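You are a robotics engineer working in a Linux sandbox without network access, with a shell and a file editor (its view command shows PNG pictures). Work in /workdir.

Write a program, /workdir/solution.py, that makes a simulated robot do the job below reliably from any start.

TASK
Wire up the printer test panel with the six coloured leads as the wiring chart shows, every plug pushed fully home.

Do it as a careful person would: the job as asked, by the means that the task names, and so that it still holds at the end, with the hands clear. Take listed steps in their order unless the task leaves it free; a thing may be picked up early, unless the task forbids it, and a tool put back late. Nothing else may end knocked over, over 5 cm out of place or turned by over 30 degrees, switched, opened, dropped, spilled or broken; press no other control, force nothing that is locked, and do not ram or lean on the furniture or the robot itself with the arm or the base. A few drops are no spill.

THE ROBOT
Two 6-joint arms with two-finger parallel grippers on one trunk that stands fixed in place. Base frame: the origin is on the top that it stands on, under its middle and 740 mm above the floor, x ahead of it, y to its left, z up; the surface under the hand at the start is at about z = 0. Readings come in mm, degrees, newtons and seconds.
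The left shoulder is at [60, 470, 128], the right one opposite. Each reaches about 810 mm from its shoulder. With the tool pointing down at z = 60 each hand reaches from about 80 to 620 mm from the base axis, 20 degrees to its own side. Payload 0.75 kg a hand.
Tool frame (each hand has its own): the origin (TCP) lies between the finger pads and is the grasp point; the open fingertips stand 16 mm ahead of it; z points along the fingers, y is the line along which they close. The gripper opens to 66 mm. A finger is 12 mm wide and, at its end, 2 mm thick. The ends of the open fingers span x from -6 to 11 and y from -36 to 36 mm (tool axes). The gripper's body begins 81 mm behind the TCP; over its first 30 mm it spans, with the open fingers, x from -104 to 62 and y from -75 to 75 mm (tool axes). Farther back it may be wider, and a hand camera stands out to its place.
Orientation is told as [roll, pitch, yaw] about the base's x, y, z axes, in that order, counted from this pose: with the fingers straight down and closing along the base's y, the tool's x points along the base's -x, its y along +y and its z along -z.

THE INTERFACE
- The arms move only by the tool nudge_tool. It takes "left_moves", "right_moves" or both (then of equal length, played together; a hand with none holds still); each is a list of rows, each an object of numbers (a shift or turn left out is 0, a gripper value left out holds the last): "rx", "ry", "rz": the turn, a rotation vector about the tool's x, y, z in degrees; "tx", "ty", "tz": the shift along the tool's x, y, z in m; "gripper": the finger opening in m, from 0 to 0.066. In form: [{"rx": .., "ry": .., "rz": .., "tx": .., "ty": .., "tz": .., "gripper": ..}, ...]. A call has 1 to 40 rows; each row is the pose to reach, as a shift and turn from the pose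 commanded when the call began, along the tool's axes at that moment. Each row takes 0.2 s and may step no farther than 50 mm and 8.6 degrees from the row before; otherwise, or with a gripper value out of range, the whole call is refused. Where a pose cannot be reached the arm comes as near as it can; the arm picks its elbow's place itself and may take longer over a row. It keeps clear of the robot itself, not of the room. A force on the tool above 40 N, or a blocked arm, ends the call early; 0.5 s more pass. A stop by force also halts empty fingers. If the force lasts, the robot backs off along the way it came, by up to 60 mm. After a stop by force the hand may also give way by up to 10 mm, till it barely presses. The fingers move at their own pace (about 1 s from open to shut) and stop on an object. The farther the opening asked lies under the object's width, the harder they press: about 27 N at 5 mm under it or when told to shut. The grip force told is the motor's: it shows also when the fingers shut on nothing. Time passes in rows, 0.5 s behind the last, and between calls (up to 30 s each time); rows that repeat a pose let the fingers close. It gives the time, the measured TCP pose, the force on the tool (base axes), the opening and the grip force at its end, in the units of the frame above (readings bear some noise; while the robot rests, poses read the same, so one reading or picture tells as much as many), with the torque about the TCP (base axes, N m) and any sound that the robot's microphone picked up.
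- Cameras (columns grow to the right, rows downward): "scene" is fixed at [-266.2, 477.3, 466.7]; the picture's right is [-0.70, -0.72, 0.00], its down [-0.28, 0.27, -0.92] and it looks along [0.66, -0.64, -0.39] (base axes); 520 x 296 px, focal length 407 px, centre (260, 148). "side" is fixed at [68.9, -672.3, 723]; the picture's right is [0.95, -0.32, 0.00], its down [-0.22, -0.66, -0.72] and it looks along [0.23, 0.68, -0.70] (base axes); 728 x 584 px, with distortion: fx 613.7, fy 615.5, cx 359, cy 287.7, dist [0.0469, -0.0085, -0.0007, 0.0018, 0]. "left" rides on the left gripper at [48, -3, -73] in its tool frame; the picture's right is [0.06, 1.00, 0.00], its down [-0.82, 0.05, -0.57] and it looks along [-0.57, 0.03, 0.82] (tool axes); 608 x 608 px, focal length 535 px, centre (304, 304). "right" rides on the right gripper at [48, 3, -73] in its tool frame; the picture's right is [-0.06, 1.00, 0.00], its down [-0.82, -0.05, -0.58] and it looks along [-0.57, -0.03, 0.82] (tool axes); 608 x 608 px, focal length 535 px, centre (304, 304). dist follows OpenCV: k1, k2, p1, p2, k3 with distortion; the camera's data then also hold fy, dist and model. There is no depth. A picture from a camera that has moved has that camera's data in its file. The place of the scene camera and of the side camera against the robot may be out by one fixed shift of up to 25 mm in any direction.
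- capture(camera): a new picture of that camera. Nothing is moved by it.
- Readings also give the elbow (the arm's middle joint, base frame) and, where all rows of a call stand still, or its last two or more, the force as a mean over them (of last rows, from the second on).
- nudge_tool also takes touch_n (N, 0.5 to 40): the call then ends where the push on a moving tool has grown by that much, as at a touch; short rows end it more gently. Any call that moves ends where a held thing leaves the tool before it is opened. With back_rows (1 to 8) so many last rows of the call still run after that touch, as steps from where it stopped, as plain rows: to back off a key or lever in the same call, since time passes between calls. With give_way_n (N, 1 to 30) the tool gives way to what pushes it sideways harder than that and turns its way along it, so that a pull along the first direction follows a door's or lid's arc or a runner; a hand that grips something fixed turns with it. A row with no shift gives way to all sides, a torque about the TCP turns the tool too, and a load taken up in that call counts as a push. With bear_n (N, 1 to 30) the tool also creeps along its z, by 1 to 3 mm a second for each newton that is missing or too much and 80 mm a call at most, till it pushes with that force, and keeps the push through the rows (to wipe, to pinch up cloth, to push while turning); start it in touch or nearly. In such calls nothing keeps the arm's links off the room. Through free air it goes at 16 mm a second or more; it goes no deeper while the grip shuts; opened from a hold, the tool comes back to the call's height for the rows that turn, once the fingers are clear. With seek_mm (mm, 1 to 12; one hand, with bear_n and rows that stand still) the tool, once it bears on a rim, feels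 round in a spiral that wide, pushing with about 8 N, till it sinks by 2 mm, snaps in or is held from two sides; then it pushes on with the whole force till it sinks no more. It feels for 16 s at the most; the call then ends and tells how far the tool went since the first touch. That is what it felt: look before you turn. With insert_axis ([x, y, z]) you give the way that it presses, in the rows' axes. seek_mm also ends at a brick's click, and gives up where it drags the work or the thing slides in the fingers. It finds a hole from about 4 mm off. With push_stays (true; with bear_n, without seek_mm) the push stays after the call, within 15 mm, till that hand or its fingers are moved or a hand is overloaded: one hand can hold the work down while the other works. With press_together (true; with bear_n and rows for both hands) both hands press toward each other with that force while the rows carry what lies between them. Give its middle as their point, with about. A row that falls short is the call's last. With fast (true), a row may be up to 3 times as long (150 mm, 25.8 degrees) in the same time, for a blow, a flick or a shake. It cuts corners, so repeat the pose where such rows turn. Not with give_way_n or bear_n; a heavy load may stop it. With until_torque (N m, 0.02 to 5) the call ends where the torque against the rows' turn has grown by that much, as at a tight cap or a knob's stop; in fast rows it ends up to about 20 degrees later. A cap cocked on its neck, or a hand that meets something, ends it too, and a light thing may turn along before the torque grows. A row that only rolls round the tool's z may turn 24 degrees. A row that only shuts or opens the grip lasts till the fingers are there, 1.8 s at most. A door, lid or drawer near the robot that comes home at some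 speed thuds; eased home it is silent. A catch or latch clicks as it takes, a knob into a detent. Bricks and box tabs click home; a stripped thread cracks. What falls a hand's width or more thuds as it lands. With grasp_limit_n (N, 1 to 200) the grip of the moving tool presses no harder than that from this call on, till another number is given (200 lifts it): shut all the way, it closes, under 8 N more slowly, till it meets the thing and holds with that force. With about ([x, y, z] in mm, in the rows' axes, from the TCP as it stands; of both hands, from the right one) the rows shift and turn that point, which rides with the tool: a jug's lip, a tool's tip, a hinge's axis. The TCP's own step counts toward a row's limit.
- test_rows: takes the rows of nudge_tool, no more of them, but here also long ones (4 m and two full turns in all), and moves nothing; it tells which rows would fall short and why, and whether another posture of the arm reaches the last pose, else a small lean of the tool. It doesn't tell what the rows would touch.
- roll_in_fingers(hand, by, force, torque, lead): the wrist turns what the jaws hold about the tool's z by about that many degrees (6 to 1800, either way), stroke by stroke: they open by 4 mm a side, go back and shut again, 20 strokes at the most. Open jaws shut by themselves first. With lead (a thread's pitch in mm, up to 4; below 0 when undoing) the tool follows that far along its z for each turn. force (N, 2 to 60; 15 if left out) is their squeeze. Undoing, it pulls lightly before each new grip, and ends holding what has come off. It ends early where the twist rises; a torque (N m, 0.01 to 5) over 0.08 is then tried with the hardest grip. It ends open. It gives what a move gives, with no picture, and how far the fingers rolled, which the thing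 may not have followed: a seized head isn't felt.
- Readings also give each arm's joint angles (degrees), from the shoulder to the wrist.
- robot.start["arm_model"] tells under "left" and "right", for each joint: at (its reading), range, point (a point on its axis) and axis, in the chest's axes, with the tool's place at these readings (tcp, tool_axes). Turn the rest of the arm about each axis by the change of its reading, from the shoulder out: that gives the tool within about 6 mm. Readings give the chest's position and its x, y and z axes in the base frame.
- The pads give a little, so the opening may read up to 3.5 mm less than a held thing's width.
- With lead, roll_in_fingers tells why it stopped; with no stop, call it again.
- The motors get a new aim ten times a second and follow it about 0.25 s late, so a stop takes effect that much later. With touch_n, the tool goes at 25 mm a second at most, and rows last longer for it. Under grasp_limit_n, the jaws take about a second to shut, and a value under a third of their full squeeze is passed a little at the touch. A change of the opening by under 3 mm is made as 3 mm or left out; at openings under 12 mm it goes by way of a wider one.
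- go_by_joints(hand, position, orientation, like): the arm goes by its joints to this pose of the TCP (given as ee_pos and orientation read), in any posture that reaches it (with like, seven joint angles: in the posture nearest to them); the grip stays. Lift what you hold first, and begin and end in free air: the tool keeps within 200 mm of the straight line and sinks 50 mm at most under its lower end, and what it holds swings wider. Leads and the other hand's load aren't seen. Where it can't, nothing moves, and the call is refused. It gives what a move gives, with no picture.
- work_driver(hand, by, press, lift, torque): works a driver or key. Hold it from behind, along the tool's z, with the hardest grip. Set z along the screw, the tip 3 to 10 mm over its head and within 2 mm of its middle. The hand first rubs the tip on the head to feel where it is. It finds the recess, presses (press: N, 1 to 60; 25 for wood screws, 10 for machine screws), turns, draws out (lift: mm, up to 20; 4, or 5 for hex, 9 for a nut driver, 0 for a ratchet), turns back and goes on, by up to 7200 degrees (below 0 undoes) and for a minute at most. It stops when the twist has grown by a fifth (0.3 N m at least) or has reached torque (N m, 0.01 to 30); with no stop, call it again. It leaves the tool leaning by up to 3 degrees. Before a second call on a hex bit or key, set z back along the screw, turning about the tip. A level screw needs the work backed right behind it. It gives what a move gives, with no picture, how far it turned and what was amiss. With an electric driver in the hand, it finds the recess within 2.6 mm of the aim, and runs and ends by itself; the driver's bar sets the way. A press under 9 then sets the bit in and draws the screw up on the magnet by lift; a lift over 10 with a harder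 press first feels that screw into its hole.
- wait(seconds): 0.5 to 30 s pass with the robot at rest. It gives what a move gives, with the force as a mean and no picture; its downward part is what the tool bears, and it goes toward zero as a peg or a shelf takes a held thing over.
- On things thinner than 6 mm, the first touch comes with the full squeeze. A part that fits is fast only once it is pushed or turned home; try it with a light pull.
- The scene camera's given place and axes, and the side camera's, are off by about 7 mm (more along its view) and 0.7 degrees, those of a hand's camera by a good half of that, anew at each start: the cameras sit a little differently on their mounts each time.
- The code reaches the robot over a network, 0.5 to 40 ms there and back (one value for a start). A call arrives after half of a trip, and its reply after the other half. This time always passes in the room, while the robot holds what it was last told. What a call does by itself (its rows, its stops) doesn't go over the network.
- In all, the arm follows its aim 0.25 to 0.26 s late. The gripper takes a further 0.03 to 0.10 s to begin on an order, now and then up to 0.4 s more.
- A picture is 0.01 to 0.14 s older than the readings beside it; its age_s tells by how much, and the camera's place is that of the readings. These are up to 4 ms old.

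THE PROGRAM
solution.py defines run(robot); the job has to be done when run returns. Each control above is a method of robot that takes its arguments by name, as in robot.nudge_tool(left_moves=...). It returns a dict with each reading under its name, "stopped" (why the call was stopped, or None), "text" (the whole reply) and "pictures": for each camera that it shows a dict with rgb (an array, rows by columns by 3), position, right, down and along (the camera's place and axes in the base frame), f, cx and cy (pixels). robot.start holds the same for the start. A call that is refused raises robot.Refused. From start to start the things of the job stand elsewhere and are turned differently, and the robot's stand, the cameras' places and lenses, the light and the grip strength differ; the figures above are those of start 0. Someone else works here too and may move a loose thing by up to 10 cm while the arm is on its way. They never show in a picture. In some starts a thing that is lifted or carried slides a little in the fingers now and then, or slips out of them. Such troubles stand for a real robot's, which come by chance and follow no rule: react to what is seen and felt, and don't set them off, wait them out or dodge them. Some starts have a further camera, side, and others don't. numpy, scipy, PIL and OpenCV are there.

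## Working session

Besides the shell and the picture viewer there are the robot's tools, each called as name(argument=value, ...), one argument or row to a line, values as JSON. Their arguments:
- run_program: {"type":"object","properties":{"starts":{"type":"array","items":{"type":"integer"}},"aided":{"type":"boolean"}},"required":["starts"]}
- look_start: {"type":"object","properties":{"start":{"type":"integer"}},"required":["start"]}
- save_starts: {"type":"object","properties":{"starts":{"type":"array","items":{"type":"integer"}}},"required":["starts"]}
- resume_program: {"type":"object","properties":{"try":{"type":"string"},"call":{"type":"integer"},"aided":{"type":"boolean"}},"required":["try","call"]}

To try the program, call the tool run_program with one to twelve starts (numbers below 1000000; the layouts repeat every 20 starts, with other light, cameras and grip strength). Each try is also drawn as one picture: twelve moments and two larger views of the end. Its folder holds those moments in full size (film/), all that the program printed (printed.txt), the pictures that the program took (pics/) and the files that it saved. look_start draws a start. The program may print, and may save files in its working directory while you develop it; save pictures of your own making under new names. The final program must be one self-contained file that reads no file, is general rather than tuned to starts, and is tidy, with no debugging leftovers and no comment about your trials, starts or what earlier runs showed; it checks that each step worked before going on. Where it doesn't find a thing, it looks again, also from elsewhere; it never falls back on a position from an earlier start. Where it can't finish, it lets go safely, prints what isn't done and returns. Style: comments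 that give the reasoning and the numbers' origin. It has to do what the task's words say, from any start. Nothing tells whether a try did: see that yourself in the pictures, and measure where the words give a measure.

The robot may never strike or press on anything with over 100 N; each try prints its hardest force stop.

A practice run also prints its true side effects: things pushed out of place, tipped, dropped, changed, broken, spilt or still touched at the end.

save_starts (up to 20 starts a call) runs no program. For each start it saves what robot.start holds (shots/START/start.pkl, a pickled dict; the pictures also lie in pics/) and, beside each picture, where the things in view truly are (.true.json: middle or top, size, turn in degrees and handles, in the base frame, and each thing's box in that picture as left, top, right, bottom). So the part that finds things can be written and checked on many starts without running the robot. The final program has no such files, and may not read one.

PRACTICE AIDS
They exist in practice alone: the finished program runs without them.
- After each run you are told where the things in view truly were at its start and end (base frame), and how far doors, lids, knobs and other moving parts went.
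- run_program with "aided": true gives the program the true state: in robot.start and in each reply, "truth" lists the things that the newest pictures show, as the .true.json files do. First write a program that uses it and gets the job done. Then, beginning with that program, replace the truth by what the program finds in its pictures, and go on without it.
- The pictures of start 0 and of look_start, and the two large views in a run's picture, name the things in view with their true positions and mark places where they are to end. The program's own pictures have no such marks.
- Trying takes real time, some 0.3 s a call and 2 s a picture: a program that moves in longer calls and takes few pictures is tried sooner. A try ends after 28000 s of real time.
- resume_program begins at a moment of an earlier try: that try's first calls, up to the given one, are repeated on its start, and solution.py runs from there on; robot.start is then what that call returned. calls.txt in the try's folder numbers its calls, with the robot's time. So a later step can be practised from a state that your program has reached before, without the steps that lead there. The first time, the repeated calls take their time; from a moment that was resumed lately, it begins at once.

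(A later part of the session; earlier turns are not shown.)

```bash
cd /workdir && cat src/b_vision.py
```

```text
# ------------------------------------------------------------------------------------- vision

Fit = namedtuple("Fit", "pose cov count share")


class Picture:
    """A hand camera's picture; free marks the pixels that no finger or held plug covers."""

    def __init__(self, data):
        self.rgb = cv2.GaussianBlur(np.asarray(data["rgb"], np.float32), (0, 0), 0.7)
        self.f = data["f"]
        self.centre = np.array([data["cx"], data["cy"]]) - 0.5
        self.free = np.ones(self.rgb.shape[:2], np.uint8)

    def project(self, frame, points):
        points = apply(frame, points)
        return self.centre + self.f * points[..., :2] / np.maximum(points[..., 2:], 1.0)

    def inside(self, pixels, margin=3):
        return ((pixels > margin) & (pixels < np.array(self.free.shape[::-1]) - margin)).all(-1)

    def sample(self, image, pixels):
        if not pixels.size:
            return np.zeros(pixels.shape[:-1] + image.shape[2:], image.dtype)
        rows = pixels.reshape(-1, pixels.shape[-2], 2).astype(np.float32)
        values = cv2.remap(image, rows, None, cv2.INTER_LINEAR, borderMode=cv2.BORDER_REPLICATE)
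        return values.reshape(pixels.shape[:-1] + image.shape[2:])

    def shows(self, frame, points):
        pixels = self.project(frame, points)
        return self.inside(pixels) & (self.sample(self.free, pixels) > 0)

    def hide(self, polygon):
        corners = [np.round(polygon).astype(np.int32)]
        cv2.fillPoly(self.free, corners, 0)
        cv2.polylines(self.free, corners, True, 0, 8)

    def hide_body(self, frame, corners):
        self.hide(cv2.convexHull(np.float32(self.project(frame, corners)))[:, 0])

    def from_above(self, image, frame, corner, size, step, **how):
        """The image on a level plane of the frame: rows along x, columns along y."""
        camera = np.array([[self.f, 0, self.centre[0]], [0, self.f, self.centre[1]], [0, 0, 1]])
        warp = camera @ np.c_[frame[:3, 1] * step, frame[:3, 0] * step, apply(frame, corner)]
        return cv2.warpPerspective(image, warp, (int(size[1] / step), int(size[0] / step)),
                                   flags=cv2.INTER_NEAREST | cv2.WARP_INVERSE_MAP, **how)

    def silhouette(self, frame, corners, step=3.0):
        """Points every few pixels round a convex body, and their outward normals in the picture."""
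        pixels, depth = self.project(frame, corners), np.maximum(apply(frame, corners)[:, 2], 1.0)
        first = cv2.convexHull(pixels.astype(np.float32), returnPoints=False)[:, 0]
        second = np.roll(first, -1)
        along = pixels[second] - pixels[first]
        length = norm(along, axis=1)
        counts = np.where(length > 5, np.minimum((length - 3) // step + 1, 120), 0).astype(int)
        edge = np.repeat(np.arange(len(first)), counts)
        index = np.arange(len(edge)) - np.repeat(np.cumsum(counts) - counts, counts)
        a, b, length = first[edge], second[edge], length[edge]
        share = (2 + (index + 0.5) / counts[edge] * (length - 4)) / length
        share = share * depth[a] / (share * depth[a] + (1 - share) * depth[b])  # perspective
        return (corners[a] + (corners[b] - corners[a]) * share[:, None],
                along[edge][:, ::-1] * [1, -1] / length[:, None])

    def edges(self, pixels, normals, channels, reach):
        """How far along each normal its channel falls most steeply, and how steeply."""
        offsets = np.arange(-reach - 1.5, reach + 1.6, 0.5)
        lines = pixels[:, None] + offsets[:, None] * normals[:, None]
        across = (normals[:, ::-1] * [1, -1])[:, None]
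        colours = sum(self.sample(self.rgb, lines + k * across) for k in (-1, 0, 1)) / 3
        profile = np.einsum("ntc,nc->nt", colours, channels)
        fall = (profile[:, :-4] - profile[:, 4:]) / 2
        before, fall, after, offsets = fall[:, :-2], fall[:, 1:-1], fall[:, 2:], offsets[3:-3]
        peak = (fall >= before) & (fall > after)
        best = np.where(peak, fall * np.exp(-0.5 * (offsets / reach) ** 2), -1e3).argmax(1)
        a, b, c, peak = (values[np.arange(len(best)), best] for values in (before, fall, after, peak))
        vertex = 0.25 * (a - c) / np.minimum(a - 2 * b + c, -1e-6)
        return offsets[best] + np.where(peak, vertex, 0), np.where(peak, b, 0)


def fit_outline(picture, outline, prior, cov, reach):
    """A thing's pose in the camera's frame, from its edges within reach pixels of the prior's.

    outline(pose) gives points, normals and channels. The search narrows pass by pass, and far or
    faint edges lose their weight, so a cord across the thing does no harm. share is the part of
    the outline that ends within 1.2 pixels of a clear edge.
    """
    frame, information = prior, inv(cov)
    for reach in np.geomspace(max(reach, 3), 2.5, 4):
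        points, normals, channels = outline(frame)
        keep = picture.inside(picture.project(frame, points))
        if keep.sum() < 10:
            return Fit(prior, cov, 0, 0.0)
        points, normals, channels = points[keep], normals[keep], channels[keep]
        pixels = picture.project(frame, points)
        offsets, steepness = picture.edges(pixels, normals, channels, reach)
        found = pixels + offsets[:, None] * normals
        clear = np.clip(steepness / 2 - 1, 0, 1)  # the grain makes slopes of up to 2 a pixel
        for narrowing in (1.2, 0.8, 0.5, 0.4):
            seen = apply(frame, points)
            miss = ((found - picture.project(frame, points)) * normals).sum(1)
            slope = np.c_[normals, -(normals * seen[:, :2]).sum(1) / seen[:, 2]]
            slope = picture.f / seen[:, 2:] * slope @ frame[:3, :3]
            slope = np.c_[slope, np.cross(points, slope)]
            weight = clear * np.clip(1 - (miss / max(1.2, reach * narrowing)) ** 2, 0, 1) ** 2
            weight /= max(1, reach / 3) ** 2
            normal = slope.T @ (slope * weight[:, None]) + information
            pull = slope.T @ (weight * miss) - information @ untwist(inv(prior) @ frame)
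            frame = frame @ twist(np.linalg.solve(normal, pull))
    good = (np.abs(miss) < 1.2) & (clear > 0.5)
    return Fit(frame, inv(normal), int(good.sum()), float(good.mean()))


def join(parts):
    """One outline out of (points, normals, channel, which to keep)."""
    parts = [(points[keep], normals[keep], np.tile(channel, (int(keep.sum()), 1)))
             for points, normals, channel, keep in parts]
    empty = np.zeros((0, 3)), np.zeros((0, 2)), np.zeros((0, 3))
    return [np.concatenate(column) for column in zip(empty, *parts)]


def fit_fingers(picture, tool, opening):
    """The tool's pose in the camera's frame. The camera may sit 7 mm off in any direction, which
    is 40 pixels, so all such shifts are scored first by how much darker the fingers' side is."""
    def outline(frame):
        parts = []
        for side in (1, -1):
            corners = finger_corners(opening, side)
            for i, count in ((0, 30), (1, 12), (3, 30)):
                along = np.diff(picture.project(frame, corners[i:i + 2]), axis=0)[0]
                points = np.linspace(corners[i], corners[i + 1], count + 4)[2:-2]
                normals = np.tile(side * along[::-1] * [1, -1] / norm(along), (count, 1))
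                parts.append((points, normals, -np.ones(3) / 3, np.ones(count, bool)))
        return join(parts)

    points, normals, _ = outline(tool)
    shifts = grid(*[np.arange(-10, 10.1, 0.8)] * 3)
    pixels = picture.project(tool, points + shifts[:, None])
    light = np.log(picture.rgb.mean(2) + 10)
    contrast = (picture.sample(light, pixels + 4 * normals)
                - picture.sample(light, pixels - 4 * normals))
    score = np.clip(contrast, -0.3, 0.3).mean(1)
    return fit_outline(picture, outline, tool @ pose(*shifts[score.argmax()]), spread(3, 0.3), 8)


def socket_edges(picture, frame, socket, empty):
    """A socket's edges as (points, normals, channel): its dark slot, its cream frame or block."""
    y, half = socket.y, socket.half_slot
    if empty:
        slot = grid((0,), (y - half, y + half), (SLOT_Z - 3, SLOT_Z + 3))
        yield (*picture.silhouette(frame, slot), -CREAM)
    if socket.on_device:
        points, normals = picture.silhouette(frame, grid((0, 13), (y - 13, y + 13), (0, 31.7)))
        # A motor's bright rim runs 2 behind the block's rear edge and would be taken for it.
        keep = (points[:, 0] < 12.9) | (points[:, 2] < 31.6) | (socket.row >= MOTORS)
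        yield points[keep], normals[keep], CREAM
    else:
        rim = grid((0,), (y - 10, y + 10), (SLOT_Z - 8, SLOT_Z + 8))
        yield (*picture.silhouette(frame, rim), CREAM)


def fit_panel(picture, prior, cov, filled, slack):
    """The panel's pose from the sockets in view, which may be up to slack mm off."""
    def outline(frame):
        parts, eye = [], inv(frame)[:3, 3]
        for socket in SOCKETS:
            centre = mouth(socket)[:3, 3]
            if apply(frame, centre)[2] < 40 or not picture.inside(picture.project(frame, centre), -40):
                continue
            for points, normals, channel in socket_edges(picture, frame, socket, socket not in filled):
                keep = picture.shows(frame, points)
                for other in filled:
                    keep &= ~blocked(eye, points, (-21, other.y - 8.8, SLOT_Z - 5.8),
                                     (0, other.y + 8.8, SLOT_Z + 5.8))
                parts.append((points, normals, channel, keep))
        return join(parts)

    away = norm(inv(prior)[[0, 2], 3] - [0, SLOT_Z])
    return fit_outline(picture, outline, prior, cov, np.clip(slack * picture.f / away, 8, 24))


def socket_template(on_device, filled):
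    """Points of a socket that are cream, none of them behind its plug, and dark points round it."""
    if on_device:
        cream = np.r_[grid((0,), (-10, 0, 10), (28,)), grid((2,), (-11, 11), (31.7,))]
        low = grid((0,), (-10.5, 10.5), (5, 20))
        dark = np.r_[grid((-4,), (-18, 18), (0,)), grid((0,), (-27, 27), (12, 24))]
    else:
        cream = grid((0,), (-8, -4, 0, 4, 8), (25.8,))
        low = np.r_[grid((0,), (-8.6, 8.6), (20,)), grid((0,), (-8, 8), (13.5,))]
        dark = np.r_[grid((0,), (-14, 14), (13, 20, 26)), grid((0,), (-12, 12), (7,))]
    return (cream if filled else np.r_[cream, low]), dark


def search_panel(picture, guess, filled, degrees):
    """Fits of the panel within 130 x 170 mm and so many degrees of the guess, the best first."""
    corner, size = np.array([-190, -510, 0]), (380, 1020)
    light = np.log(np.maximum(picture.rgb @ CREAM, 0) + 12)
    light = np.where(picture.free > 0, light, np.nan).astype(np.float32)
    likeness = {}
    for kind in {(socket.on_device, socket in filled) for socket in SOCKETS}:
        cream, dark = (np.array([picture.from_above(light, guess, corner + point, size, 1.0,
                                                    borderValue=np.nan) for point in points])
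                       for points in socket_template(*kind))
        known = (np.isnan(cream).sum(0) <= 1) & (np.isnan(dark).sum(0) <= 3)
        cream, dark = np.sort(np.nan_to_num(cream), 0), np.sort(np.nan_to_num(dark), 0)
        contrast = known * np.clip(cream[1:3].mean(0) - dark[-3:-1].mean(0), 0, 1)
        widened = cv2.dilate(cv2.GaussianBlur(contrast, (0, 0), 1.2), np.ones((9, 9)))
        # A place in view that is no socket counts against a pose that puts one there.
        likeness[kind] = (cv2.GaussianBlur(widened, (0, 0), 2)
                          - 0.2 * cv2.erode(known.astype(np.float32), np.ones((9, 9))))
    x, y = np.mgrid[-130:131:2, -170:171:2]
    yaws = np.radians(np.arange(-degrees, degrees + 1))
    pivot = np.clip(inv(guess)[1, 3], -300, 300)  # turned about the sockets in view, they stay put

    def votes(socket, yaw):
        rows = np.round(x - (socket.y - pivot) * np.sin(yaw) - corner[0]).astype(int)
        columns = np.round(y + pivot + (socket.y - pivot) * np.cos(yaw) - corner[1]).astype(int)
        return likeness[socket.on_device, socket in filled][np.clip(rows, 0, size[0] - 1), columns]

    score = np.array([sum(votes(socket, yaw) for socket in SOCKETS) for yaw in yaws])
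    fits = []
    for _ in range(6):
        turn, i, j = np.unravel_index(score.argmax(), score.shape)
        start = guess @ pose(x[i, j], y[i, j] + pivot, yaw=np.degrees(yaws[turn])) @ pose(y=-pivot)
        score[:, np.hypot((x - x[i, j]) / 3, y - y[i, j]) < 14] = -9
        cov = spread((15, 15, 8), (3.5, 3.5, 6), inv(start)[:3, 3])
        # Seen from above, a block's front and top merge, which leaves x open by about 10.
        best = max((fit_panel(picture, start @ pose(shift), cov, filled, 6) for shift in (-10, -3, 4)),
                   key=merit)
        fits.append(fit_panel(picture, best.pose, cov, filled, 6))
    return sorted(fits, key=merit, reverse=True)


def merit(fit):
    """Outline points that were found, less a fine for those that were not."""
    return fit.count - 0.7 * (fit.count / fit.share - fit.count) if fit.count else -np.inf


def fit_plug(picture, lead, prior, cov, slack, nose=True, held=False):
    """A plug's pose from the outlines of its body and nose, but for where cord and nose join."""
    def outline(frame):
        eye = inv(frame)[:3, 3]
        points, normals = picture.silhouette(frame, BODY)
        keep = ~(blocked(eye, points, (-40, -2.8, -2.8), (-10, 2.8, 2.8))
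                 | blocked(eye, points, (10, -6, -3.3), (18, 6, 3.3)))
        parts = [(points, normals, lead.channel, keep & (held | picture.shows(frame, points)))]
        if nose:
            points, normals = picture.silhouette(frame, nose_corners(lead))
            keep = ~blocked(eye, points, (-10.5, -8.5, -5.5), (10.5, 8.5, 5.5))
            parts.append((points, normals, CREAM, keep & (held | picture.shows(frame, points))))
        return join(parts)

    return fit_outline(picture, outline, prior, cov, slack * picture.f / max(prior[2, 3], 40))


def colour_masks(picture, white_balance):
    rgb = picture.rgb * np.float32(white_balance)
    hue, saturation, value = cv2.split(cv2.cvtColor(rgb / 255, cv2.COLOR_RGB2HSV))
    hue -= 6 * (picture.rgb[..., 0] > 250)  # where red is clipped, orange would pass for yellow
    masks = {colour: ((hue - low) % 360 < high - low) & (saturation > least) & (value > 0.22)
             for colour, (low, high, least) in HUES.items()}
    masks["white"] = (saturation < 0.3) & (value > 0.56) & (rgb[..., 0] > 125)
    return {colour: np.float32(mask & (picture.free > 0)) for colour, mask in masks.items()}


class MatView:
    """A picture of the mat with the panel's pose in it, split into the leads' colours."""

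    def __init__(self, picture, panel):
        self.picture, self.panel = picture, panel
        # Most of the mat is bare, so its median colour gives the light's strength and cast.
        points = grid(np.arange(-210, -10, 5), np.arange(-360, 360, 5), (0,))
        points = points[picture.shows(panel, points)]
        mat = picture.sample(picture.rgb, picture.project(panel, points))
        self.masks = colour_masks(picture, MAT_RGB / np.median(mat, 0) if len(mat) > 20 else 1)
        self.anything = np.maximum.reduce(list(self.masks.values()))

    def plugs(self, lead):
        """Poses of the lead's plugs that lie on the mat, in the panel's frame."""
        step, corner = 0.75, np.array([-330.0, -450.0, 6.0])
        own, anything = (self.picture.from_above(mask, self.panel, corner, (322, 900), step)
                         for mask in (self.masks[lead.colour], self.anything))
        bridged = anything * cv2.morphologyEx(own, cv2.MORPH_CLOSE, np.ones((9, 9)))  # cords on top
        thickness = cv2.distanceTransform(np.uint8(bridged), cv2.DIST_L2, 5) * step
        thickness = cv2.GaussianBlur(thickness, (0, 0), 2)
        x, y = np.indices(thickness.shape) * step + corner[:2, None, None]
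        # Cords are 2 in radius, plugs 5 or more. The mat comes first: the table may share a colour.
        rank = np.float32((thickness > 3.6) * (thickness + 100 * (ground(x, y) == 0)))
        found = []
        for _ in range(8):
            i, j = np.unravel_index(rank.argmax(), rank.shape)
            if not rank[i, j]:
                break
            cv2.circle(rank, (int(j), int(i)), int(14 / step), 0, -1)
            fit = self.fit_at(lead, x[i, j], y[i, j])
            if fit.share > 0.55 and fit.count > 15:
                plug = inv(self.panel) @ fit.pose
                if all(distance(plug, other) > 12 for other in found):
                    found.append(plug)
        return found

    def fit_at(self, lead, x, y):
        """Tries all headings, flat and on edge: colour inside, nose ahead and cord behind."""
        picture, own, cream = self.picture, self.masks[lead.colour], self.masks["white"]
        eye, level = inv(self.panel)[:3, 3], ground(x, y)
        x, y = (x, y) + (eye[:2] - (x, y)) * level / eye[2]  # along the line of sight
        shifts = grid(range(-4, 5, 2), range(-4, 5, 2), (0,))
        moved = (picture.project(self.panel, shifts + (x, y, 5))
                 - picture.project(self.panel, (x, y, 5)))[:, None]
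        best = -np.inf, None, None

        def cover(mask, pixels):
            return picture.sample(mask, pixels + moved).mean(1)

        for on_edge, yaw in itertools.product((0, 1), range(0, 360, 10)):
            frame = self.panel @ pose(x, y, level + 5 + 3 * on_edge, roll=90 * on_edge, yaw=yaw)
            points, normals = picture.silhouette(frame, grid((-10, 10), (-8, 8), (-5, 5)), 4)
            if len(points) < 8:
                continue
            rim, margin = picture.project(frame, points), 1.3 * picture.f / frame[2, 3] * normals
            score = cover(own, rim - margin) - cover(own, rim + margin) - 0.05 * on_edge
            score += 0.25 * cover(cream, picture.project(frame, grid((14.5, 16), (-2.5, 0, 2.5), (1,))))
            score += 0.2 * cover(own, picture.project(frame, grid((-16, -20, -24), (0,), (0,))))
            score -= 0.25 * cover(own, picture.project(frame, grid((22, 25), (0,), (0,))))
            if score.max() > best[0]:
                shift = self.panel[:3, :3] @ shifts[score.argmax()]
                best = score.max(), pose(*shift) @ frame, on_edge
        _, frame, on_edge = best
        if frame is None:
            return Fit(None, None, 0, 0.0)
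        cov = spread((3, 1, 3), (6, 12, 6)) if on_edge else spread((3, 3, 1), (6, 6, 12))
        return fit_plug(picture, lead, frame, cov, 2.5)

    def clutter(self, points, plug):
        """The share of the points (panel frame) that show a lead, this plug and its cord apart."""
        eye = inv(self.panel @ plug)[:3, 3]
        beyond = eye + 1.5 * (apply(inv(plug), points) - eye)
        own = (blocked(eye, beyond, (-11, -9, -6), (19, 9, 6))
               | blocked(eye, beyond, (-30, -3.5, -4), (-10, 3.5, 4)))
        covered = self.picture.sample(self.anything, self.picture.project(self.panel, points))
        return float(np.mean(np.where(self.picture.shows(self.panel, points), covered, 0.5) * ~own))

    def clear_place(self, near, allowed):
        """An allowed spot on the mat, as near to the given one as can be with 28 bare all round."""
        step, corner = 2.0, np.array([-250.0, -390.0, 8.0])
        bare = self.picture.from_above(self.picture.free * np.uint8(self.anything == 0), self.panel,
                                       corner, (250, 780), step)
        clearance = cv2.distanceTransform(bare, cv2.DIST_L2, 5) * step
        x, y = np.indices(bare.shape) * step + corner[:2, None, None]
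        cost = np.hypot(x - near[0], y - near[1]) + 12 * np.maximum(28 - clearance, 0)
        usable = (clearance > 10) & (-195 < x) & (x < -60) & (np.abs(y) < 345)
        spots = np.c_[x[usable], y[usable]][np.argsort(cost[usable])]
        for spot in spots[::4]:
            if allowed(pose(*spot)):
                return pose(*spot)
        raise Setback("no bare spot is found on the mat")


def read_chart(picture):
    """The leads' colours in the order of the chart's rows, or None.

    Each row joins the box's socket and the device of one name by a bar in the lead's colour.
    Every column of pixels that crosses five coloured bars on paper casts a vote. The white bar
    is the gap between the others; with no gap, its thin outline tells whether it comes first.
    """
    bright = picture.rgb[picture.rgb.min(2) >= np.percentile(picture.rgb.min(2), 92)]
    balance = 225 / np.median(bright, 0)
    # The hand cameras stand on their heads, so the rows are reversed.
    masks = {colour: mask[::-1] for colour, mask in colour_masks(picture, balance).items()}
    rgb = (picture.rgb * balance)[::-1]
    paper = rgb.min(2) > np.maximum(0.75 * rgb.max(2), 55)  # grey, also where it lies in shade
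    on_paper = np.roll(paper, 9, 0) & np.roll(paper, -9, 0)
    votes = []
    for column in range(0, paper.shape[1], 3):
        rows = {colour: np.flatnonzero(masks[colour][:, column] * on_paper[:, column]) for colour in HUES}
        if any(len(found) < 2 or np.ptp(found) > 16 for found in rows.values()):
            continue
        order = sorted(rows, key=lambda colour: rows[colour].mean())
        gaps = np.diff([rows[colour].mean() for colour in order])
        above = rgb[int(rows[order[0]].mean() - np.median(gaps)) + np.arange(-6, 7), column, 1]
        at_end = 0 if above.min() < 0.9 * np.median(above) else 5
        order.insert(gaps.argmax() + 1 if gaps.max() > 1.5 * np.median(gaps) else at_end, "white")
        votes.append(tuple(order))
    note("  votes", len(votes), len(set(votes)))
    return max(set(votes), key=votes.count) if len(votes) >= 5 else None
```

```bash
cd /workdir && cat src/c_arms.py
```

```text
# --------------------------------------------------------------------------------------- arms

JOINTS = [0, 1, 3, 4, 5, 6]  # of the seven that are listed, the third never turns
# The hand cameras' stated places and turns (rotation vectors) in the tool frame.
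MOUNTS = {"left": (48.0, -2.9, -73.0, -0.4895, -0.4612, 1.4597),
          "right": (47.7, 3.0, -72.7, -0.4687, -0.4977, 1.5744)}
# From the waist to the last wrist joint: how far friction keeps each joint short of its command
# (degrees), and its stiffness (N m a degree), as the joint and force readings give them.
FRICTION = np.radians([0.33, 0.65, 0.65, 0.2, 0.17, 0.3])
STIFFNESS = np.degrees([1.25, 6.0, 5.5, 1.2, 2.2, 0.5])
WAIST_LEAD = np.radians(6.9)  # the robot stops an arm as blocked with a joint 7.5 degrees behind
# By the arm model, upper arm and forearm together and the distance from the wrist to the TCP.
ARM_LENGTH, HAND_LENGTH = 606.0, 200.0


class Chain:
    """An arm's kinematics in the base frame, from the robot's own arm model."""

    def __init__(self, model, chest):
        self.rest = np.radians(model["at"])[JOINTS]
        self.points = np.array(model["point"])[JOINTS] + chest
        self.axes = np.array(model["axis"])[JOINTS]
        self.axes /= norm(self.axes, axis=1)[:, None]
        self.low, self.high = np.radians(model["range"])[JOINTS].T
        turn = Rotation.from_matrix(np.transpose(model["tool_axes"])).as_rotvec()
        self.tool = twist(np.r_[np.add(model["tcp"], chest), turn])

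    def forward(self, joints):
        """The tool's pose and Jacobian."""
        turns = Rotation.from_rotvec(self.axes * (joints - self.rest)[:, None]).as_matrix()
        frame, axes, points = np.eye(4), [], []
        for axis, point, turn in zip(self.axes, self.points, turns):
            axes.append(frame[:3, :3] @ axis)
            points.append(apply(frame, point))
            frame[:3, 3] += frame[:3, :3] @ (point - turn @ point)
            frame[:3, :3] = frame[:3, :3] @ turn
        frame = frame @ self.tool
        return frame, np.c_[np.cross(axes, frame[:3, 3] - points), axes].T

    def inverse(self, target, joints):
        """Joint angles near the given ones that reach the target, and the miss in mm."""
        scale = np.array([1, 1, 1, 200, 200, 200])
        for _ in range(40):
            frame, jacobian = self.forward(joints)
            turn = Rotation.from_matrix(target[:3, :3] @ frame[:3, :3].T).as_rotvec()
            error = scale * np.r_[target[:3, 3] - frame[:3, 3], turn]
            if np.abs(error).max() < 0.01:
                break
            jacobian = jacobian * scale[:, None]
            step = np.linalg.solve(jacobian.T @ jacobian + 4 * np.eye(6), jacobian.T @ error)
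            joints = np.clip(joints + step * min(1, 0.35 / np.abs(step).max()), self.low, self.high)
        return joints, np.abs(error).max()


class Rig:
    """Both arms and the panel's pose in the base frame, with one covariance for a Kalman filter.

    Its 30 states are, for each arm, six joint offsets and the camera's mount, then the panel.
    """

    def __init__(self, robot):
        self.robot, self.reply = robot, robot.start
        # Only where to look first: on the table ahead, where the hands work at ease.
        self.panel = pose(400, -30, MAT_THICKNESS)
        self.arms = Arm(self, "left"), Arm(self, "right")
        self.doubt_everything()

    def call(self, control, **arguments):
        try:
            return getattr(self.robot, control)(**arguments)
        except self.robot.Refused as refusal:
            raise Setback(f"{control} was refused: {refusal}") from None

    def doubt_everything(self):
        """Joints read a few degrees off, the fingers have placed the cameras, the mat is level."""
        arm = np.r_[np.radians([2, 1.5, 1.5, 3.5, 2.5, 3.5]), 0.4, 0.4, 0.5, np.radians([0.3] * 3)]
        self.cov = np.diag(np.r_[arm, arm, 80, 80, 0.7, np.radians([0.1, 0.1, 8])] ** 2)
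        self.panel = pose(*self.panel[:2, 3], MAT_THICKNESS, yaw=angles(self.panel)[2])
        for arm in self.arms:
            arm.offsets = np.zeros(6)

    def doubt_panel(self, mm, degrees):
        self.cov[24:, 24:] += spread((mm, mm, 0), (0, 0, degrees))

    def other(self, arm):
        return self.arms[arm is self.arms[0]]


class Arm:
    """One arm and its camera. Poses are in the panel's frame, unless they are called read or aim."""

    def __init__(self, rig, side):
        self.rig, self.side = rig, side
        self.sign = 1 if side == "left" else -1
        self.states = np.r_[np.arange(12) + (0 if side == "left" else 12), 24:30]
        self.chain = Chain(rig.reply["arm_model"][side], np.array(rig.reply["chest position"]))
        self.posture = self.reading("joint angles").tolist()
        self.offsets = np.zeros(6)  # true joint angles less the read ones
        self.mount = twist(np.array(MOUNTS[side]))
        self.aim, self.aim_known = self.read_pose(), True  # rows count from the last command
        # For each joint, what a command must add: a constant, and friction the way it last went.
        self.drag = np.c_[np.zeros(6), FRICTION]
        self.drag_cov = np.tile(np.diag(np.radians([0.4, 0.15]) ** 2), (6, 1, 1))
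        self.way = np.zeros(6)
        # The lead in the fingers, its plug in the tool frame, where that may be let go of, and
        # the socket that it is on its way into.
        self.lead = self.held = self.origin = self.bound_for = None

    def reading(self, name):
        return np.array(self.rig.reply[f"{self.side}_{name}"], float)

    def read_pose(self):
        return pose(*self.reading("ee_pos"), *self.reading("orientation")) @ DOWN

    def joints(self):
        """The read pose has finer figures than the read joint angles."""
        return self.chain.inverse(self.read_pose(), np.radians(self.reading("joint angles"))[JOINTS])[0]

    def tool(self):
        return inv(self.rig.panel) @ self.chain.forward(self.joints() + self.offsets)[0]

    def spare_reach(self, tool):
        """How much farther the wrist could go from the shoulder."""
        wrist = apply(self.rig.panel @ tool, (0, 0, -HAND_LENGTH))
        return ARM_LENGTH - norm(wrist - self.chain.points[1])

    def send(self, aims, opening=None):
        """Commands the aims, in calls of 40 rows within a row's limits of 50 mm and 8.6 degrees."""
        aims = subdivide(self.aim, aims, 47, 8.3)
        for first in range(0, len(aims), 40):
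            rows = []
            for aim in aims[first:first + 40]:
                step = untwist(inv(self.aim) @ aim)
                values = np.r_[step[:3] / 1000, np.degrees(step[3:])].tolist()
                rows.append(dict(zip(("tx", "ty", "tz", "rx", "ry", "rz"), values)))
                if opening is not None:
                    rows[-1]["gripper"] = opening / 1000
            self.rig.reply = self.rig.call("nudge_tool", **{f"{self.side}_moves": rows})
            self.aim = aim
            if self.rig.reply["stopped"]:
                for arm in self.rig.arms:  # a stop resets the commands of both
                    arm.aim, arm.aim_known = arm.read_pose(), False
                raise Setback(f"the {self.side} arm was stopped: {self.rig.reply['stopped']}")

    def grip(self, opening):
        self.send([self.aim], opening)

    def command(self, joints, way, force=(0, 0, 0)):
        """The aim that brings the joints to these readings and has the tool push with the force."""
        jacobian = self.chain.forward(joints)[1]
        # Beyond 380 mm from the shoulder the arm sags, and its weight adds to the friction.
        stretch = max(0, abs(jacobian[2, 1]) - 380) / 200
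        sag = stretch * np.radians([0, -0.6 + 0.2 * way[1], 0.3, 0, 0, 0])
        give = jacobian[:3].T @ self.rig.panel[:3, :3] / 1000 / STIFFNESS[:, None]  # for each N
        lead = self.drag[:, 0] + self.drag[:, 1] * way + sag + give @ force
        # What the soft waist cannot bear is led along the arm; the socket takes the side load.
        lead -= give[:, 1] * (lead[0] - np.clip(lead[0], -WAIST_LEAD, WAIST_LEAD)) / give[0, 1]
        return self.chain.forward(joints + lead)[0]

    def move(self, *stops, step=30, opening=None, force=None):
        """Takes the tool through the stops at step mm a row, easing into the last one.

        Each joint's command leads by its friction. In free air (no force given), what is still
        missing at the end refines that lead.
        """
        joints = start = turned = self.joints()
        poses = [self.tool()] + subdivide(self.tool(), stops, step, 6.5)
        poses[-1:] = [between(poses[-2], poses[-1], share) for share in (0.55, 0.85, 1)]
        aims = []
        for target in poses[1:]:
            joints = self.chain.inverse(self.rig.panel @ target, joints + self.offsets)[0] - self.offsets
            # What was learnt in one posture no longer holds some 30 degrees on.
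            self.drag[:, 0] *= np.exp(-np.abs(joints - turned).max() / np.radians(30))
            moving = np.abs(joints - turned) > np.radians(0.06)
            self.way = np.where(moving, np.sign(joints - turned), self.way)
            turned = np.where(moving, joints, turned)
            aims.append(self.command(joints, self.way, (0, 0, 0) if force is None else force))
        self.send(aims, opening)
        if force is None and self.aim_known:
            if distance(self.tool(), stops[-1]) > 14:
                self.aim_known = False
                raise Setback(f"the {self.side} hand does not get where it should")
            # After a fast move the joints coast, which says little about their friction.
            noise = 0.07 if step < 8 else 0.25 if len(stops) == 1 else 0.6
            self.learn_drag(joints - self.joints(), self.joints() - start, np.radians(noise))

    def learn_drag(self, missing, travel, noise):
        for drag, cov, way, short, far in zip(self.drag, self.drag_cov, self.way, missing, travel):
            cov[0, 0] += min(np.radians(0.3), 0.03 * abs(far) + np.radians(0.06)) ** 2
            # A joint that has stuck tells nothing, unless it should have moved.
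            if max(far * way, short * way) > np.radians(0.1):
                slope = np.array([1, way])
                gain = cov @ slope / (slope @ cov @ slope + noise ** 2)
                drag += gain * np.clip(short, -0.015, 0.015)  # more comes from a touch
                cov -= np.outer(gain, slope @ cov)

    def regain_aim(self):
        """After a stop the last command is unsure; a move by joints to where the tool is sets it.
        Asking for the posture that the arm began in also rights a wrist that has flipped."""
        if not self.aim_known:
            self.aim = self.read_pose()
            self.rig.reply = self.rig.call(
                "go_by_joints", hand=self.side, position=self.aim[:3, 3].tolist(),
                orientation=angles(self.aim @ DOWN).tolist(), like=self.posture)
            self.aim_known = True

    def relax(self):
        """Takes any push off the tool, so that the hand does not jump when it lets go."""
        self.way = np.zeros(6)
        self.send([self.command(self.joints(), self.way)])

    def capture(self):
        return Picture(self.rig.call("capture", camera=self.side)["pictures"][self.side])

    def look(self):
        picture = self.capture()
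        for side in (1, -1):
            corners = finger_corners(self.reading("grip_width"), side)
            far, tip, near = np.split(picture.project(inv(self.mount), corners), (1, 4))
            far, near = tip[0] + 4 * (far - tip[0]), tip[2] + 8 * (near - tip[2])
            picture.hide(np.r_[far, tip, near, [[near[0, 0], 2000], [far[0, 0], 2000]]])
        return picture

    def expect_panel(self):
        """The panel in the camera's frame, its slopes by the filter's states, and the noise."""
        joints = self.joints() + self.offsets

        def seen(change):
            camera = self.chain.forward(joints + change[:6])[0] @ self.mount @ twist(change[6:12])
            return inv(camera) @ self.rig.panel @ twist(change[12:])

        panel, slopes = seen(np.zeros(18)), np.zeros((6, 30))
        slopes[:, self.states] = np.transpose([untwist(inv(panel) @ seen(change)) / 1e-4
                                               for change in 1e-4 * np.eye(18)])
        # Constant offsets explain the hand's pose only to about 1 mm and a third of a degree.
        return panel, slopes, spread(0.9, 0.35, apply(inv(panel), (0, 0, 120)))

    def surprise(self, fit):
        """By how many standard deviations a fit of the panel differs from what is expected."""
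        panel, slopes, noise = self.expect_panel()
        error = untwist(inv(panel) @ fit.pose)
        return np.sqrt(error @ inv(slopes @ self.rig.cov @ slopes.T + noise + fit.cov) @ error)

    def learn(self, fit):
        """An iterated Kalman update by a fit of the panel in this arm's picture."""
        rig, total = self.rig, np.zeros(30)
        for _ in range(3):
            panel, slopes, noise = self.expect_panel()
            gain = rig.cov @ slopes.T @ inv(slopes @ rig.cov @ slopes.T + noise + fit.cov)
            change = gain @ (untwist(inv(panel) @ fit.pose) + slopes @ total) - total
            total += change
            for arm in rig.arms:
                arm.offsets = arm.offsets + change[arm.states[:6]]
                arm.mount = arm.mount @ twist(change[arm.states[6:12]])
            rig.panel = rig.panel @ twist(change[24:])
        rig.cov = rig.cov - gain @ slopes @ rig.cov
```

```bash
cd /workdir && sed -n 1,320p src/d_job.py
```

```text
# ---------------------------------------------------------------------------------------- job

SPARE_REACH = 22  # with less, the elbow is within 30 degrees of straight
# A plug meets its catch about 2.5 deep and then jumps to within 1 of home; a look is good to 0.5.
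SNAP, HOME = 4.5, NOSE - 1.0
# The gripper's body and camera in the tool frame, where they come nearest to the work.
HAND = np.r_[grid((-104, 62), (-75, 75), (-81,)), grid((70,), (-25, 25), (-65,))]
FINGERTIPS = pose(-3.5, 0, -16)  # the tool in the frame of the point between its fingertips

# The cords are stiff: wired at both ends, one stands in an arc and covers what lies under it. In
# this order of rows and ends no arc closes over a plug that is still to be taken.
ORDER = [BOX[1], DEVICES[1], BOX[0], BOX[2], DEVICES[0], DEVICES[2],
         BOX[4], DEVICES[4], BOX[5], BOX[3], DEVICES[5], DEVICES[3]]

# A hold is the tool in the frame of its plug: fingertips 2 behind the middle and 2 above the mat.
# The hand leans back over the cord, which keeps its body off the box, lets the camera see into the
# slot and adds reach. Beyond 35 degrees the camera would come too near the cords. Just to move a
# plug the hand may also stand upright or, where the wrist cannot turn so far, face the other way.
HOLDS = [pose(-2, 0, -0.3, pitch=-lean, yaw=yaw) @ DOWN @ FINGERTIPS
         for lean, yaw in ((25, 0), (35, 0), (10, 0), (0, 0), (10, 180), (-10, 180))]
PUSHING_HOLDS = HOLDS[:2]

Hand = namedtuple("Hand", "arm hold")
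Entry = namedtuple("Entry", "shift opening")


def on_edge(plug):
    """Tilted by more than atan(16 / 10), a plug rests on its narrow side."""
    return abs(plug[2, 1]) > np.sin(np.arctan(1.6))


def squared(plug):
    """The plug's pose with as much of its tilt as the hand follows: none within the 8 degrees
    that a fit may be off, and no more than keeps the lower fingertip off the mat."""
    roll, pitch, yaw = angles(plug)
    roll = 0 if on_edge(plug) else (roll + 90) % 180 - 90
    roll, pitch = (np.clip(angle, -most, most) * (abs(angle) > 8)
                   for angle, most in ((roll, 30), (pitch, 15)))
    x, y, z = plug[:3, 3]
    return pose(x, y, max(z, ground(x, y) + 4.3 + abs(roll) / 5), roll, pitch, yaw)


def partner(socket):
    return (BOX if socket.on_device else DEVICES)[socket.row]


def note(*things):
    pass


def show(matrix):
    return np.r_[matrix[:3, 3], angles(matrix)].round(1)


class Job:
    def __init__(self, robot):
        self.rig = Rig(robot)
        self.leads = []      # by the chart's rows
        self.loose = {}      # for each lead, where its loose plugs were last seen
        self.filled = set()  # sockets with a plug in them
        self.home = set()    # sockets whose plug was fully home at the last look
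        self.parked = set()
        self.retries = 0     # of the step at hand
        self.upset = self.handled = False

    # Finding the way about

    def sight(self, arm, picture, share=0.7):
        """The panel's pose in the picture if it is about where it is expected, else None."""
        expected, slopes, noise = arm.expect_panel()
        cov = 2 * (slopes @ self.rig.cov @ slopes.T + noise)
        fit = fit_panel(picture, expected, cov, self.filled, 4)
        note("  sight", arm.side, fit.count, round(fit.share, 2), "surprise", round(arm.surprise(fit), 1))
        if fit.count < 20 or fit.share < share or arm.surprise(fit) > 8:
            return None
        arm.learn(fit)
        return fit.pose

    def must_sight(self, arm, picture, share=0.7):
        panel = self.sight(arm, picture, share)
        if panel is None:
            raise Setback("the panel is not seen where it was")
        return panel

    def search(self, arm):
        """Looks for the panel afresh. A row of like sockets also fits one place on, so the best
        fit has to stand out from those that lie elsewhere."""
        picture = arm.look()
        fits = search_panel(picture, arm.expect_panel()[0], self.filled, 18)
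        # Even such a fit gives the true tilt and heading, so a second search from it is sharper.
        fits += search_panel(picture, fits[0].pose, self.filled, 1)
        best = max(fits, key=merit)
        rivals = [merit(fit) for fit in fits if distance(best.pose, fit.pose) > 20]
        note("  search", arm.side, round(merit(best)), round(max(rivals, default=0)), best.count, round(best.share, 2))
        if best.count < 70 or best.share < 0.85 or merit(best) < 1.15 * max(rivals, default=0):
            return None
        return best

    def room(self, arm, tool):
        """The arm's spare reach at this pose; none where a joint's range, a straight wrist or the
        work is in the way. Cords hang up to 25 high, and motor shafts stand 54 high."""
        hand = apply(tool, HAND)
        joints, miss = arm.chain.inverse(self.rig.panel @ tool, arm.joints())
        if (miss > 1 or joints[4] < np.radians(12)
                or (hand[:, 2] < np.where(hand[:, 0] > -15, 60, 30)).any()):
            return min(0, arm.spare_reach(tool))
        return arm.spare_reach(tool)

    def ease(self, hand, *plugs):
        """The least room that the hand has with the plug at these poses, and lifted over them."""
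        return min(self.room(hand.arm, pose(z=z) @ plug @ hand.hold) for plug in plugs for z in (0, 45))

    def choose_hand(self, holds, *plugs):
        """The first of the holds that serves for all these poses, with its better arm, or None."""
        for hold in holds:
            hand = max((Hand(arm, hold) for arm in self.rig.arms), key=lambda h: self.ease(h, *plugs))
            note("  ease", hand.arm.side, show(hold @ inv(DOWN))[4:], round(self.ease(hand, *plugs)))
            if self.ease(hand, *plugs) > SPARE_REACH:
                return hand
        return None

    def within_reach(self, arm, x, y, tool, spare=SPARE_REACH + 25):
        """From (x, y), the nearest place toward the arm's side where it holds the tool at ease."""
        while arm.spare_reach(pose(x, y) @ tool) < spare and y * arm.sign < 330:
            y += 10 * arm.sign
        return x, y

    def lookout(self, arm, x, y):
        """A tool pose whose picture spans the mat round (x, y) and the sockets behind it. Where
        the arm is short of reach, the hand looks in from its own side."""
        back = np.clip(x - 88, -230, -140)
        for roll in (0, 8, 16, 24):
            tool = (pose(y=y, roll=-roll * arm.sign)
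                    @ pose(back, 0, 175, pitch=11 + 0.15 * (back + 140)) @ DOWN)
            if arm.spare_reach(tool) > 40:
                break
        while arm.spare_reach(tool) < SPARE_REACH and tool[1, 3] * arm.sign < 400:
            tool = pose(y=10 * arm.sign) @ tool
        return tool

    def park(self, arm):
        """Off to its own side, at least 280 from the robot's middle, with the panel in view."""
        if arm not in self.parked:
            out = max(240, 280 - arm.sign * self.rig.panel[1, 3])
            roll = min(np.degrees(np.arctan2(out - 180, 260)), 30)
            arm.move(pose(z=max(0, 90 - arm.tool()[2, 3])) @ arm.tool(),
                     pose(-140, out * arm.sign, 190, -roll * arm.sign, 10) @ DOWN, opening=66)
            self.parked.add(arm)

    def engage(self, arm):
        self.park(self.rig.other(arm))
        self.parked.discard(arm)

    def find_mount(self, arm):
        """Places the camera against the fingers, by the median of three fits of their outline."""
        self.park(arm)
        fits = []
        for opening in (66, 45, 24, 56, 34, 16):
            arm.grip(opening)
            fits.append(fit_fingers(arm.capture(), inv(arm.mount), arm.reading("grip_width")))
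            note("  mount", opening, round(fits[-1].share, 2), show(inv(fits[-1].pose)))
            if sum(fit.share > 0.7 for fit in fits) == 3:
                break
        errors = [untwist(inv(fit.pose @ arm.mount)) for fit in sorted(fits, key=merit)[-3:]]
        arm.mount = arm.mount @ twist(np.median(errors, 0))
        arm.grip(66)

    def calibrate(self):
        """Learns the panel's pose and each arm's offsets from three views that have to agree."""
        self.rig.doubt_everything()
        for arm in self.rig.arms:
            self.engage(arm)
            views = 0
            for y in (230, 120, 10, 170, 60, 330):
                arm.move(self.lookout(arm, -60, y * arm.sign), opening=66)
                fit = self.search(arm)
                if fit and arm.surprise(fit) > 8:
                    raise Setback("the views of the panel do not agree")
                if fit:
                    arm.learn(fit)
                    note(show(self.rig.panel), np.degrees(arm.offsets).round(2))
                    views += 1
                if views == 3:
                    break
            else:
                raise Setback("the panel is not found")
        self.parked.clear()

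    def read_leads(self):
        for y, arm in itertools.product((30, 100), self.rig.arms[::-1]):
            self.engage(arm)
            tool = pose(-110, y * arm.sign, 190, pitch=-35) @ DOWN
            if arm.spare_reach(tool) < SPARE_REACH:
                continue
            arm.move(tool, opening=66)
            colours = read_chart(arm.look())
            if colours:
                # A nose fits its slot with 0.6 to spare on each side.
                self.leads = [Lead(colour, CHANNELS[colour], half - 0.6)
                              for colour, half in zip(colours, HALF_SLOTS)]
                self.loose = {lead: [] for lead in self.leads}
                print("Chart:", ", ".join(f"{a} {b}" for a, b in zip(LABELS, colours)))
                return
        raise Setback("the chart cannot be read")

    def view_mat(self, arm, x, y):
        self.parked.discard(arm)
        arm.move(self.lookout(arm, x, y), opening=66)
        picture = arm.look()
        panel = self.must_sight(arm, picture, 0.8)
        for socket in self.filled:
            picture.hide_body(panel @ plugged(socket), BODY)
        return MatView(picture, panel)

    def survey(self, x, y):
        """Looks at the mat round (x, y) and brings what is known of the plugs there up to date.
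        The hand at work keeps the job of looking while it can do so without much of a slant."""
        def ease(arm):
            return arm.spare_reach(pose(x - 88, y, 175) @ DOWN) + 90 * (arm not in self.parked)

        arm = max(self.rig.arms, key=ease)
        self.engage(arm)
        view = self.view_mat(arm, x, y)
        for lead, before in self.loose.items():
            if self.missing(lead):
                found = view.plugs(lead)
                self.loose[lead] = found + [
                    plug for plug in before if not view.picture.shows(view.panel @ plug, BODY).all()
                    and all(distance(plug, other) > 15 for other in found)]
        return view

    def missing(self, lead):
        row = self.leads.index(lead)
        return len({BOX[row], DEVICES[row]} - self.filled)

    def find_plug(self, socket):
        """The loose plug for the socket, and a view with that plug near its middle. Of two, the
        one that lies toward the socket's end of the lead is taken, so the cord makes no loop."""
        lead = self.leads[socket.row]
        side = np.sign(socket.y)
        sweep = [(x, side * y) for x, ys in ((-60, (80, 280, 180)), (-170, (180, 320, 40, -120)),
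                                             (-60, (-80, -280))) for y in ys]
        view, centre = None, None
        for _ in range(len(sweep) + 4):
            plugs = self.loose[lead]
            if plugs and (len(plugs) >= self.missing(lead) or not sweep):
                plug = max(plugs, key=lambda plug: plug[1, 3] * (socket.y - partner(socket).y))
                if view and norm(plug[:2, 3] - centre) < 50:
                    note("PLUG", socket.name, lead.colour, show(plug), len(plugs))
                    self.loose[lead] = [other for other in plugs if other is not plug]
                    return view, plug
                centre = plug[:2, 3]
            elif sweep:
                centre = np.array(sweep.pop(0))
            else:
                break
            view = self.survey(*centre)
        raise Setback(f"no loose {lead.colour} plug is found")

    # Taking and laying a plug

    def choose_entry(self, view, plug):
        """Where along the plug, and how wide open, the fingers come down on the least of any
        cord. They slide to their place from there, which pushes a cord off the plug."""
        def cost(entry):
            across = np.arange(9, entry.opening / 2 + 3, 1.5)
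            swept = grid(np.arange(-8, 4.1, 2) + entry.shift, np.r_[across, -across], (-3, 4, 11))
            swept = apply(squared(plug), swept)
            return (view.clutter(swept, plug) + (swept[:, 0].max() > -2)
                    + (abs(entry.shift) + 30 - entry.opening) / 500)

        entries = sorted((Entry(shift, opening) for shift in range(-8, 17, 4) for opening in (30, 24)),
                         key=cost)
        note("  entry", [(tuple(c), round(float(cost(c)), 3)) for c in entries[:3]], round(cost(Entry(0, 30)), 3))
        return entries[self.retries]

    def look_again(self, arm, lead, plug):
        picture = arm.look()
        self.sight(arm, picture)
        camera = arm.tool() @ arm.mount
        fit = fit_plug(picture, lead, inv(camera) @ plug, spread((3, 3, 2), (6, 6, 6)), 4)
        note("  close", round(arm.tool()[2, 3]), show(camera @ fit.pose), fit.count, round(fit.share, 2), "tool", show(inv(squared(camera @ fit.pose)) @ arm.tool() @ inv(HOLDS[0]))[:3])
        if fit.share < 0.5:
            raise Setback(f"the {lead.colour} plug is not where it was")
        return camera @ fit.pose

    def approach(self, hand, lead, plug, entry):
        """Brings the open fingers to just over the plug, and gives its pose as seen from there."""
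        arm, hold = hand
        # At the first look the fingertips are still above all that stands on the panel.
        along = entry.shift + 30 * np.sign(hold[0, 0])
        arm.move(pose(z=65) @ squared(plug) @ pose(along) @ hold, opening=30)
        plug = self.look_again(arm, lead, plug)
        # They come down shut to 3.5 over the plug and spread there, which pushes aside any cord
        # that hangs beside it. Caught between them, that cord would be pulled out of its sockets.
        height = (BODY @ plug[2, :3]).max() + 3 + 3.5  # in the hold they are 3 under its middle
        tool = pose(z=height) @ squared(plug) @ pose(entry.shift) @ hold
        self.handled = True
        arm.move(tool, step=10, opening=0)
        if distance(arm.tool(), tool) > 3:
            arm.move(tool, step=4)
        arm.grip(entry.opening)
        return self.look_again(arm, lead, plug)

    def take(self, hand, lead, plug, entry):
        arm, hold = hand
        plug = self.approach(hand, lead, plug, entry)
        for shift in sorted({entry.shift, 0}, key=abs, reverse=True):
            arm.move(squared(plug) @ pose(shift) @ hold, step=4)
        note("  down", show(inv(squared(plug)) @ arm.tool() @ inv(hold)))
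        if distance(arm.tool(), squared(plug) @ hold) > 6:
            raise Setback(f"the fingers do not get round the {lead.colour} plug")
        # The fingers square and centre the plug; its place along them and its pitch stay.
        off = hold @ inv(arm.tool()) @ plug
        arm.held = inv(hold) @ pose(off[0, 3], 0, off[2, 3], pitch=angles(off)[1])
        arm.lead, arm.origin, arm.bound_for = lead, arm.tool(), None
        arm.grip(0)
        self.inspect(arm)

    def topple(self, hand, lead, plug, side):
```

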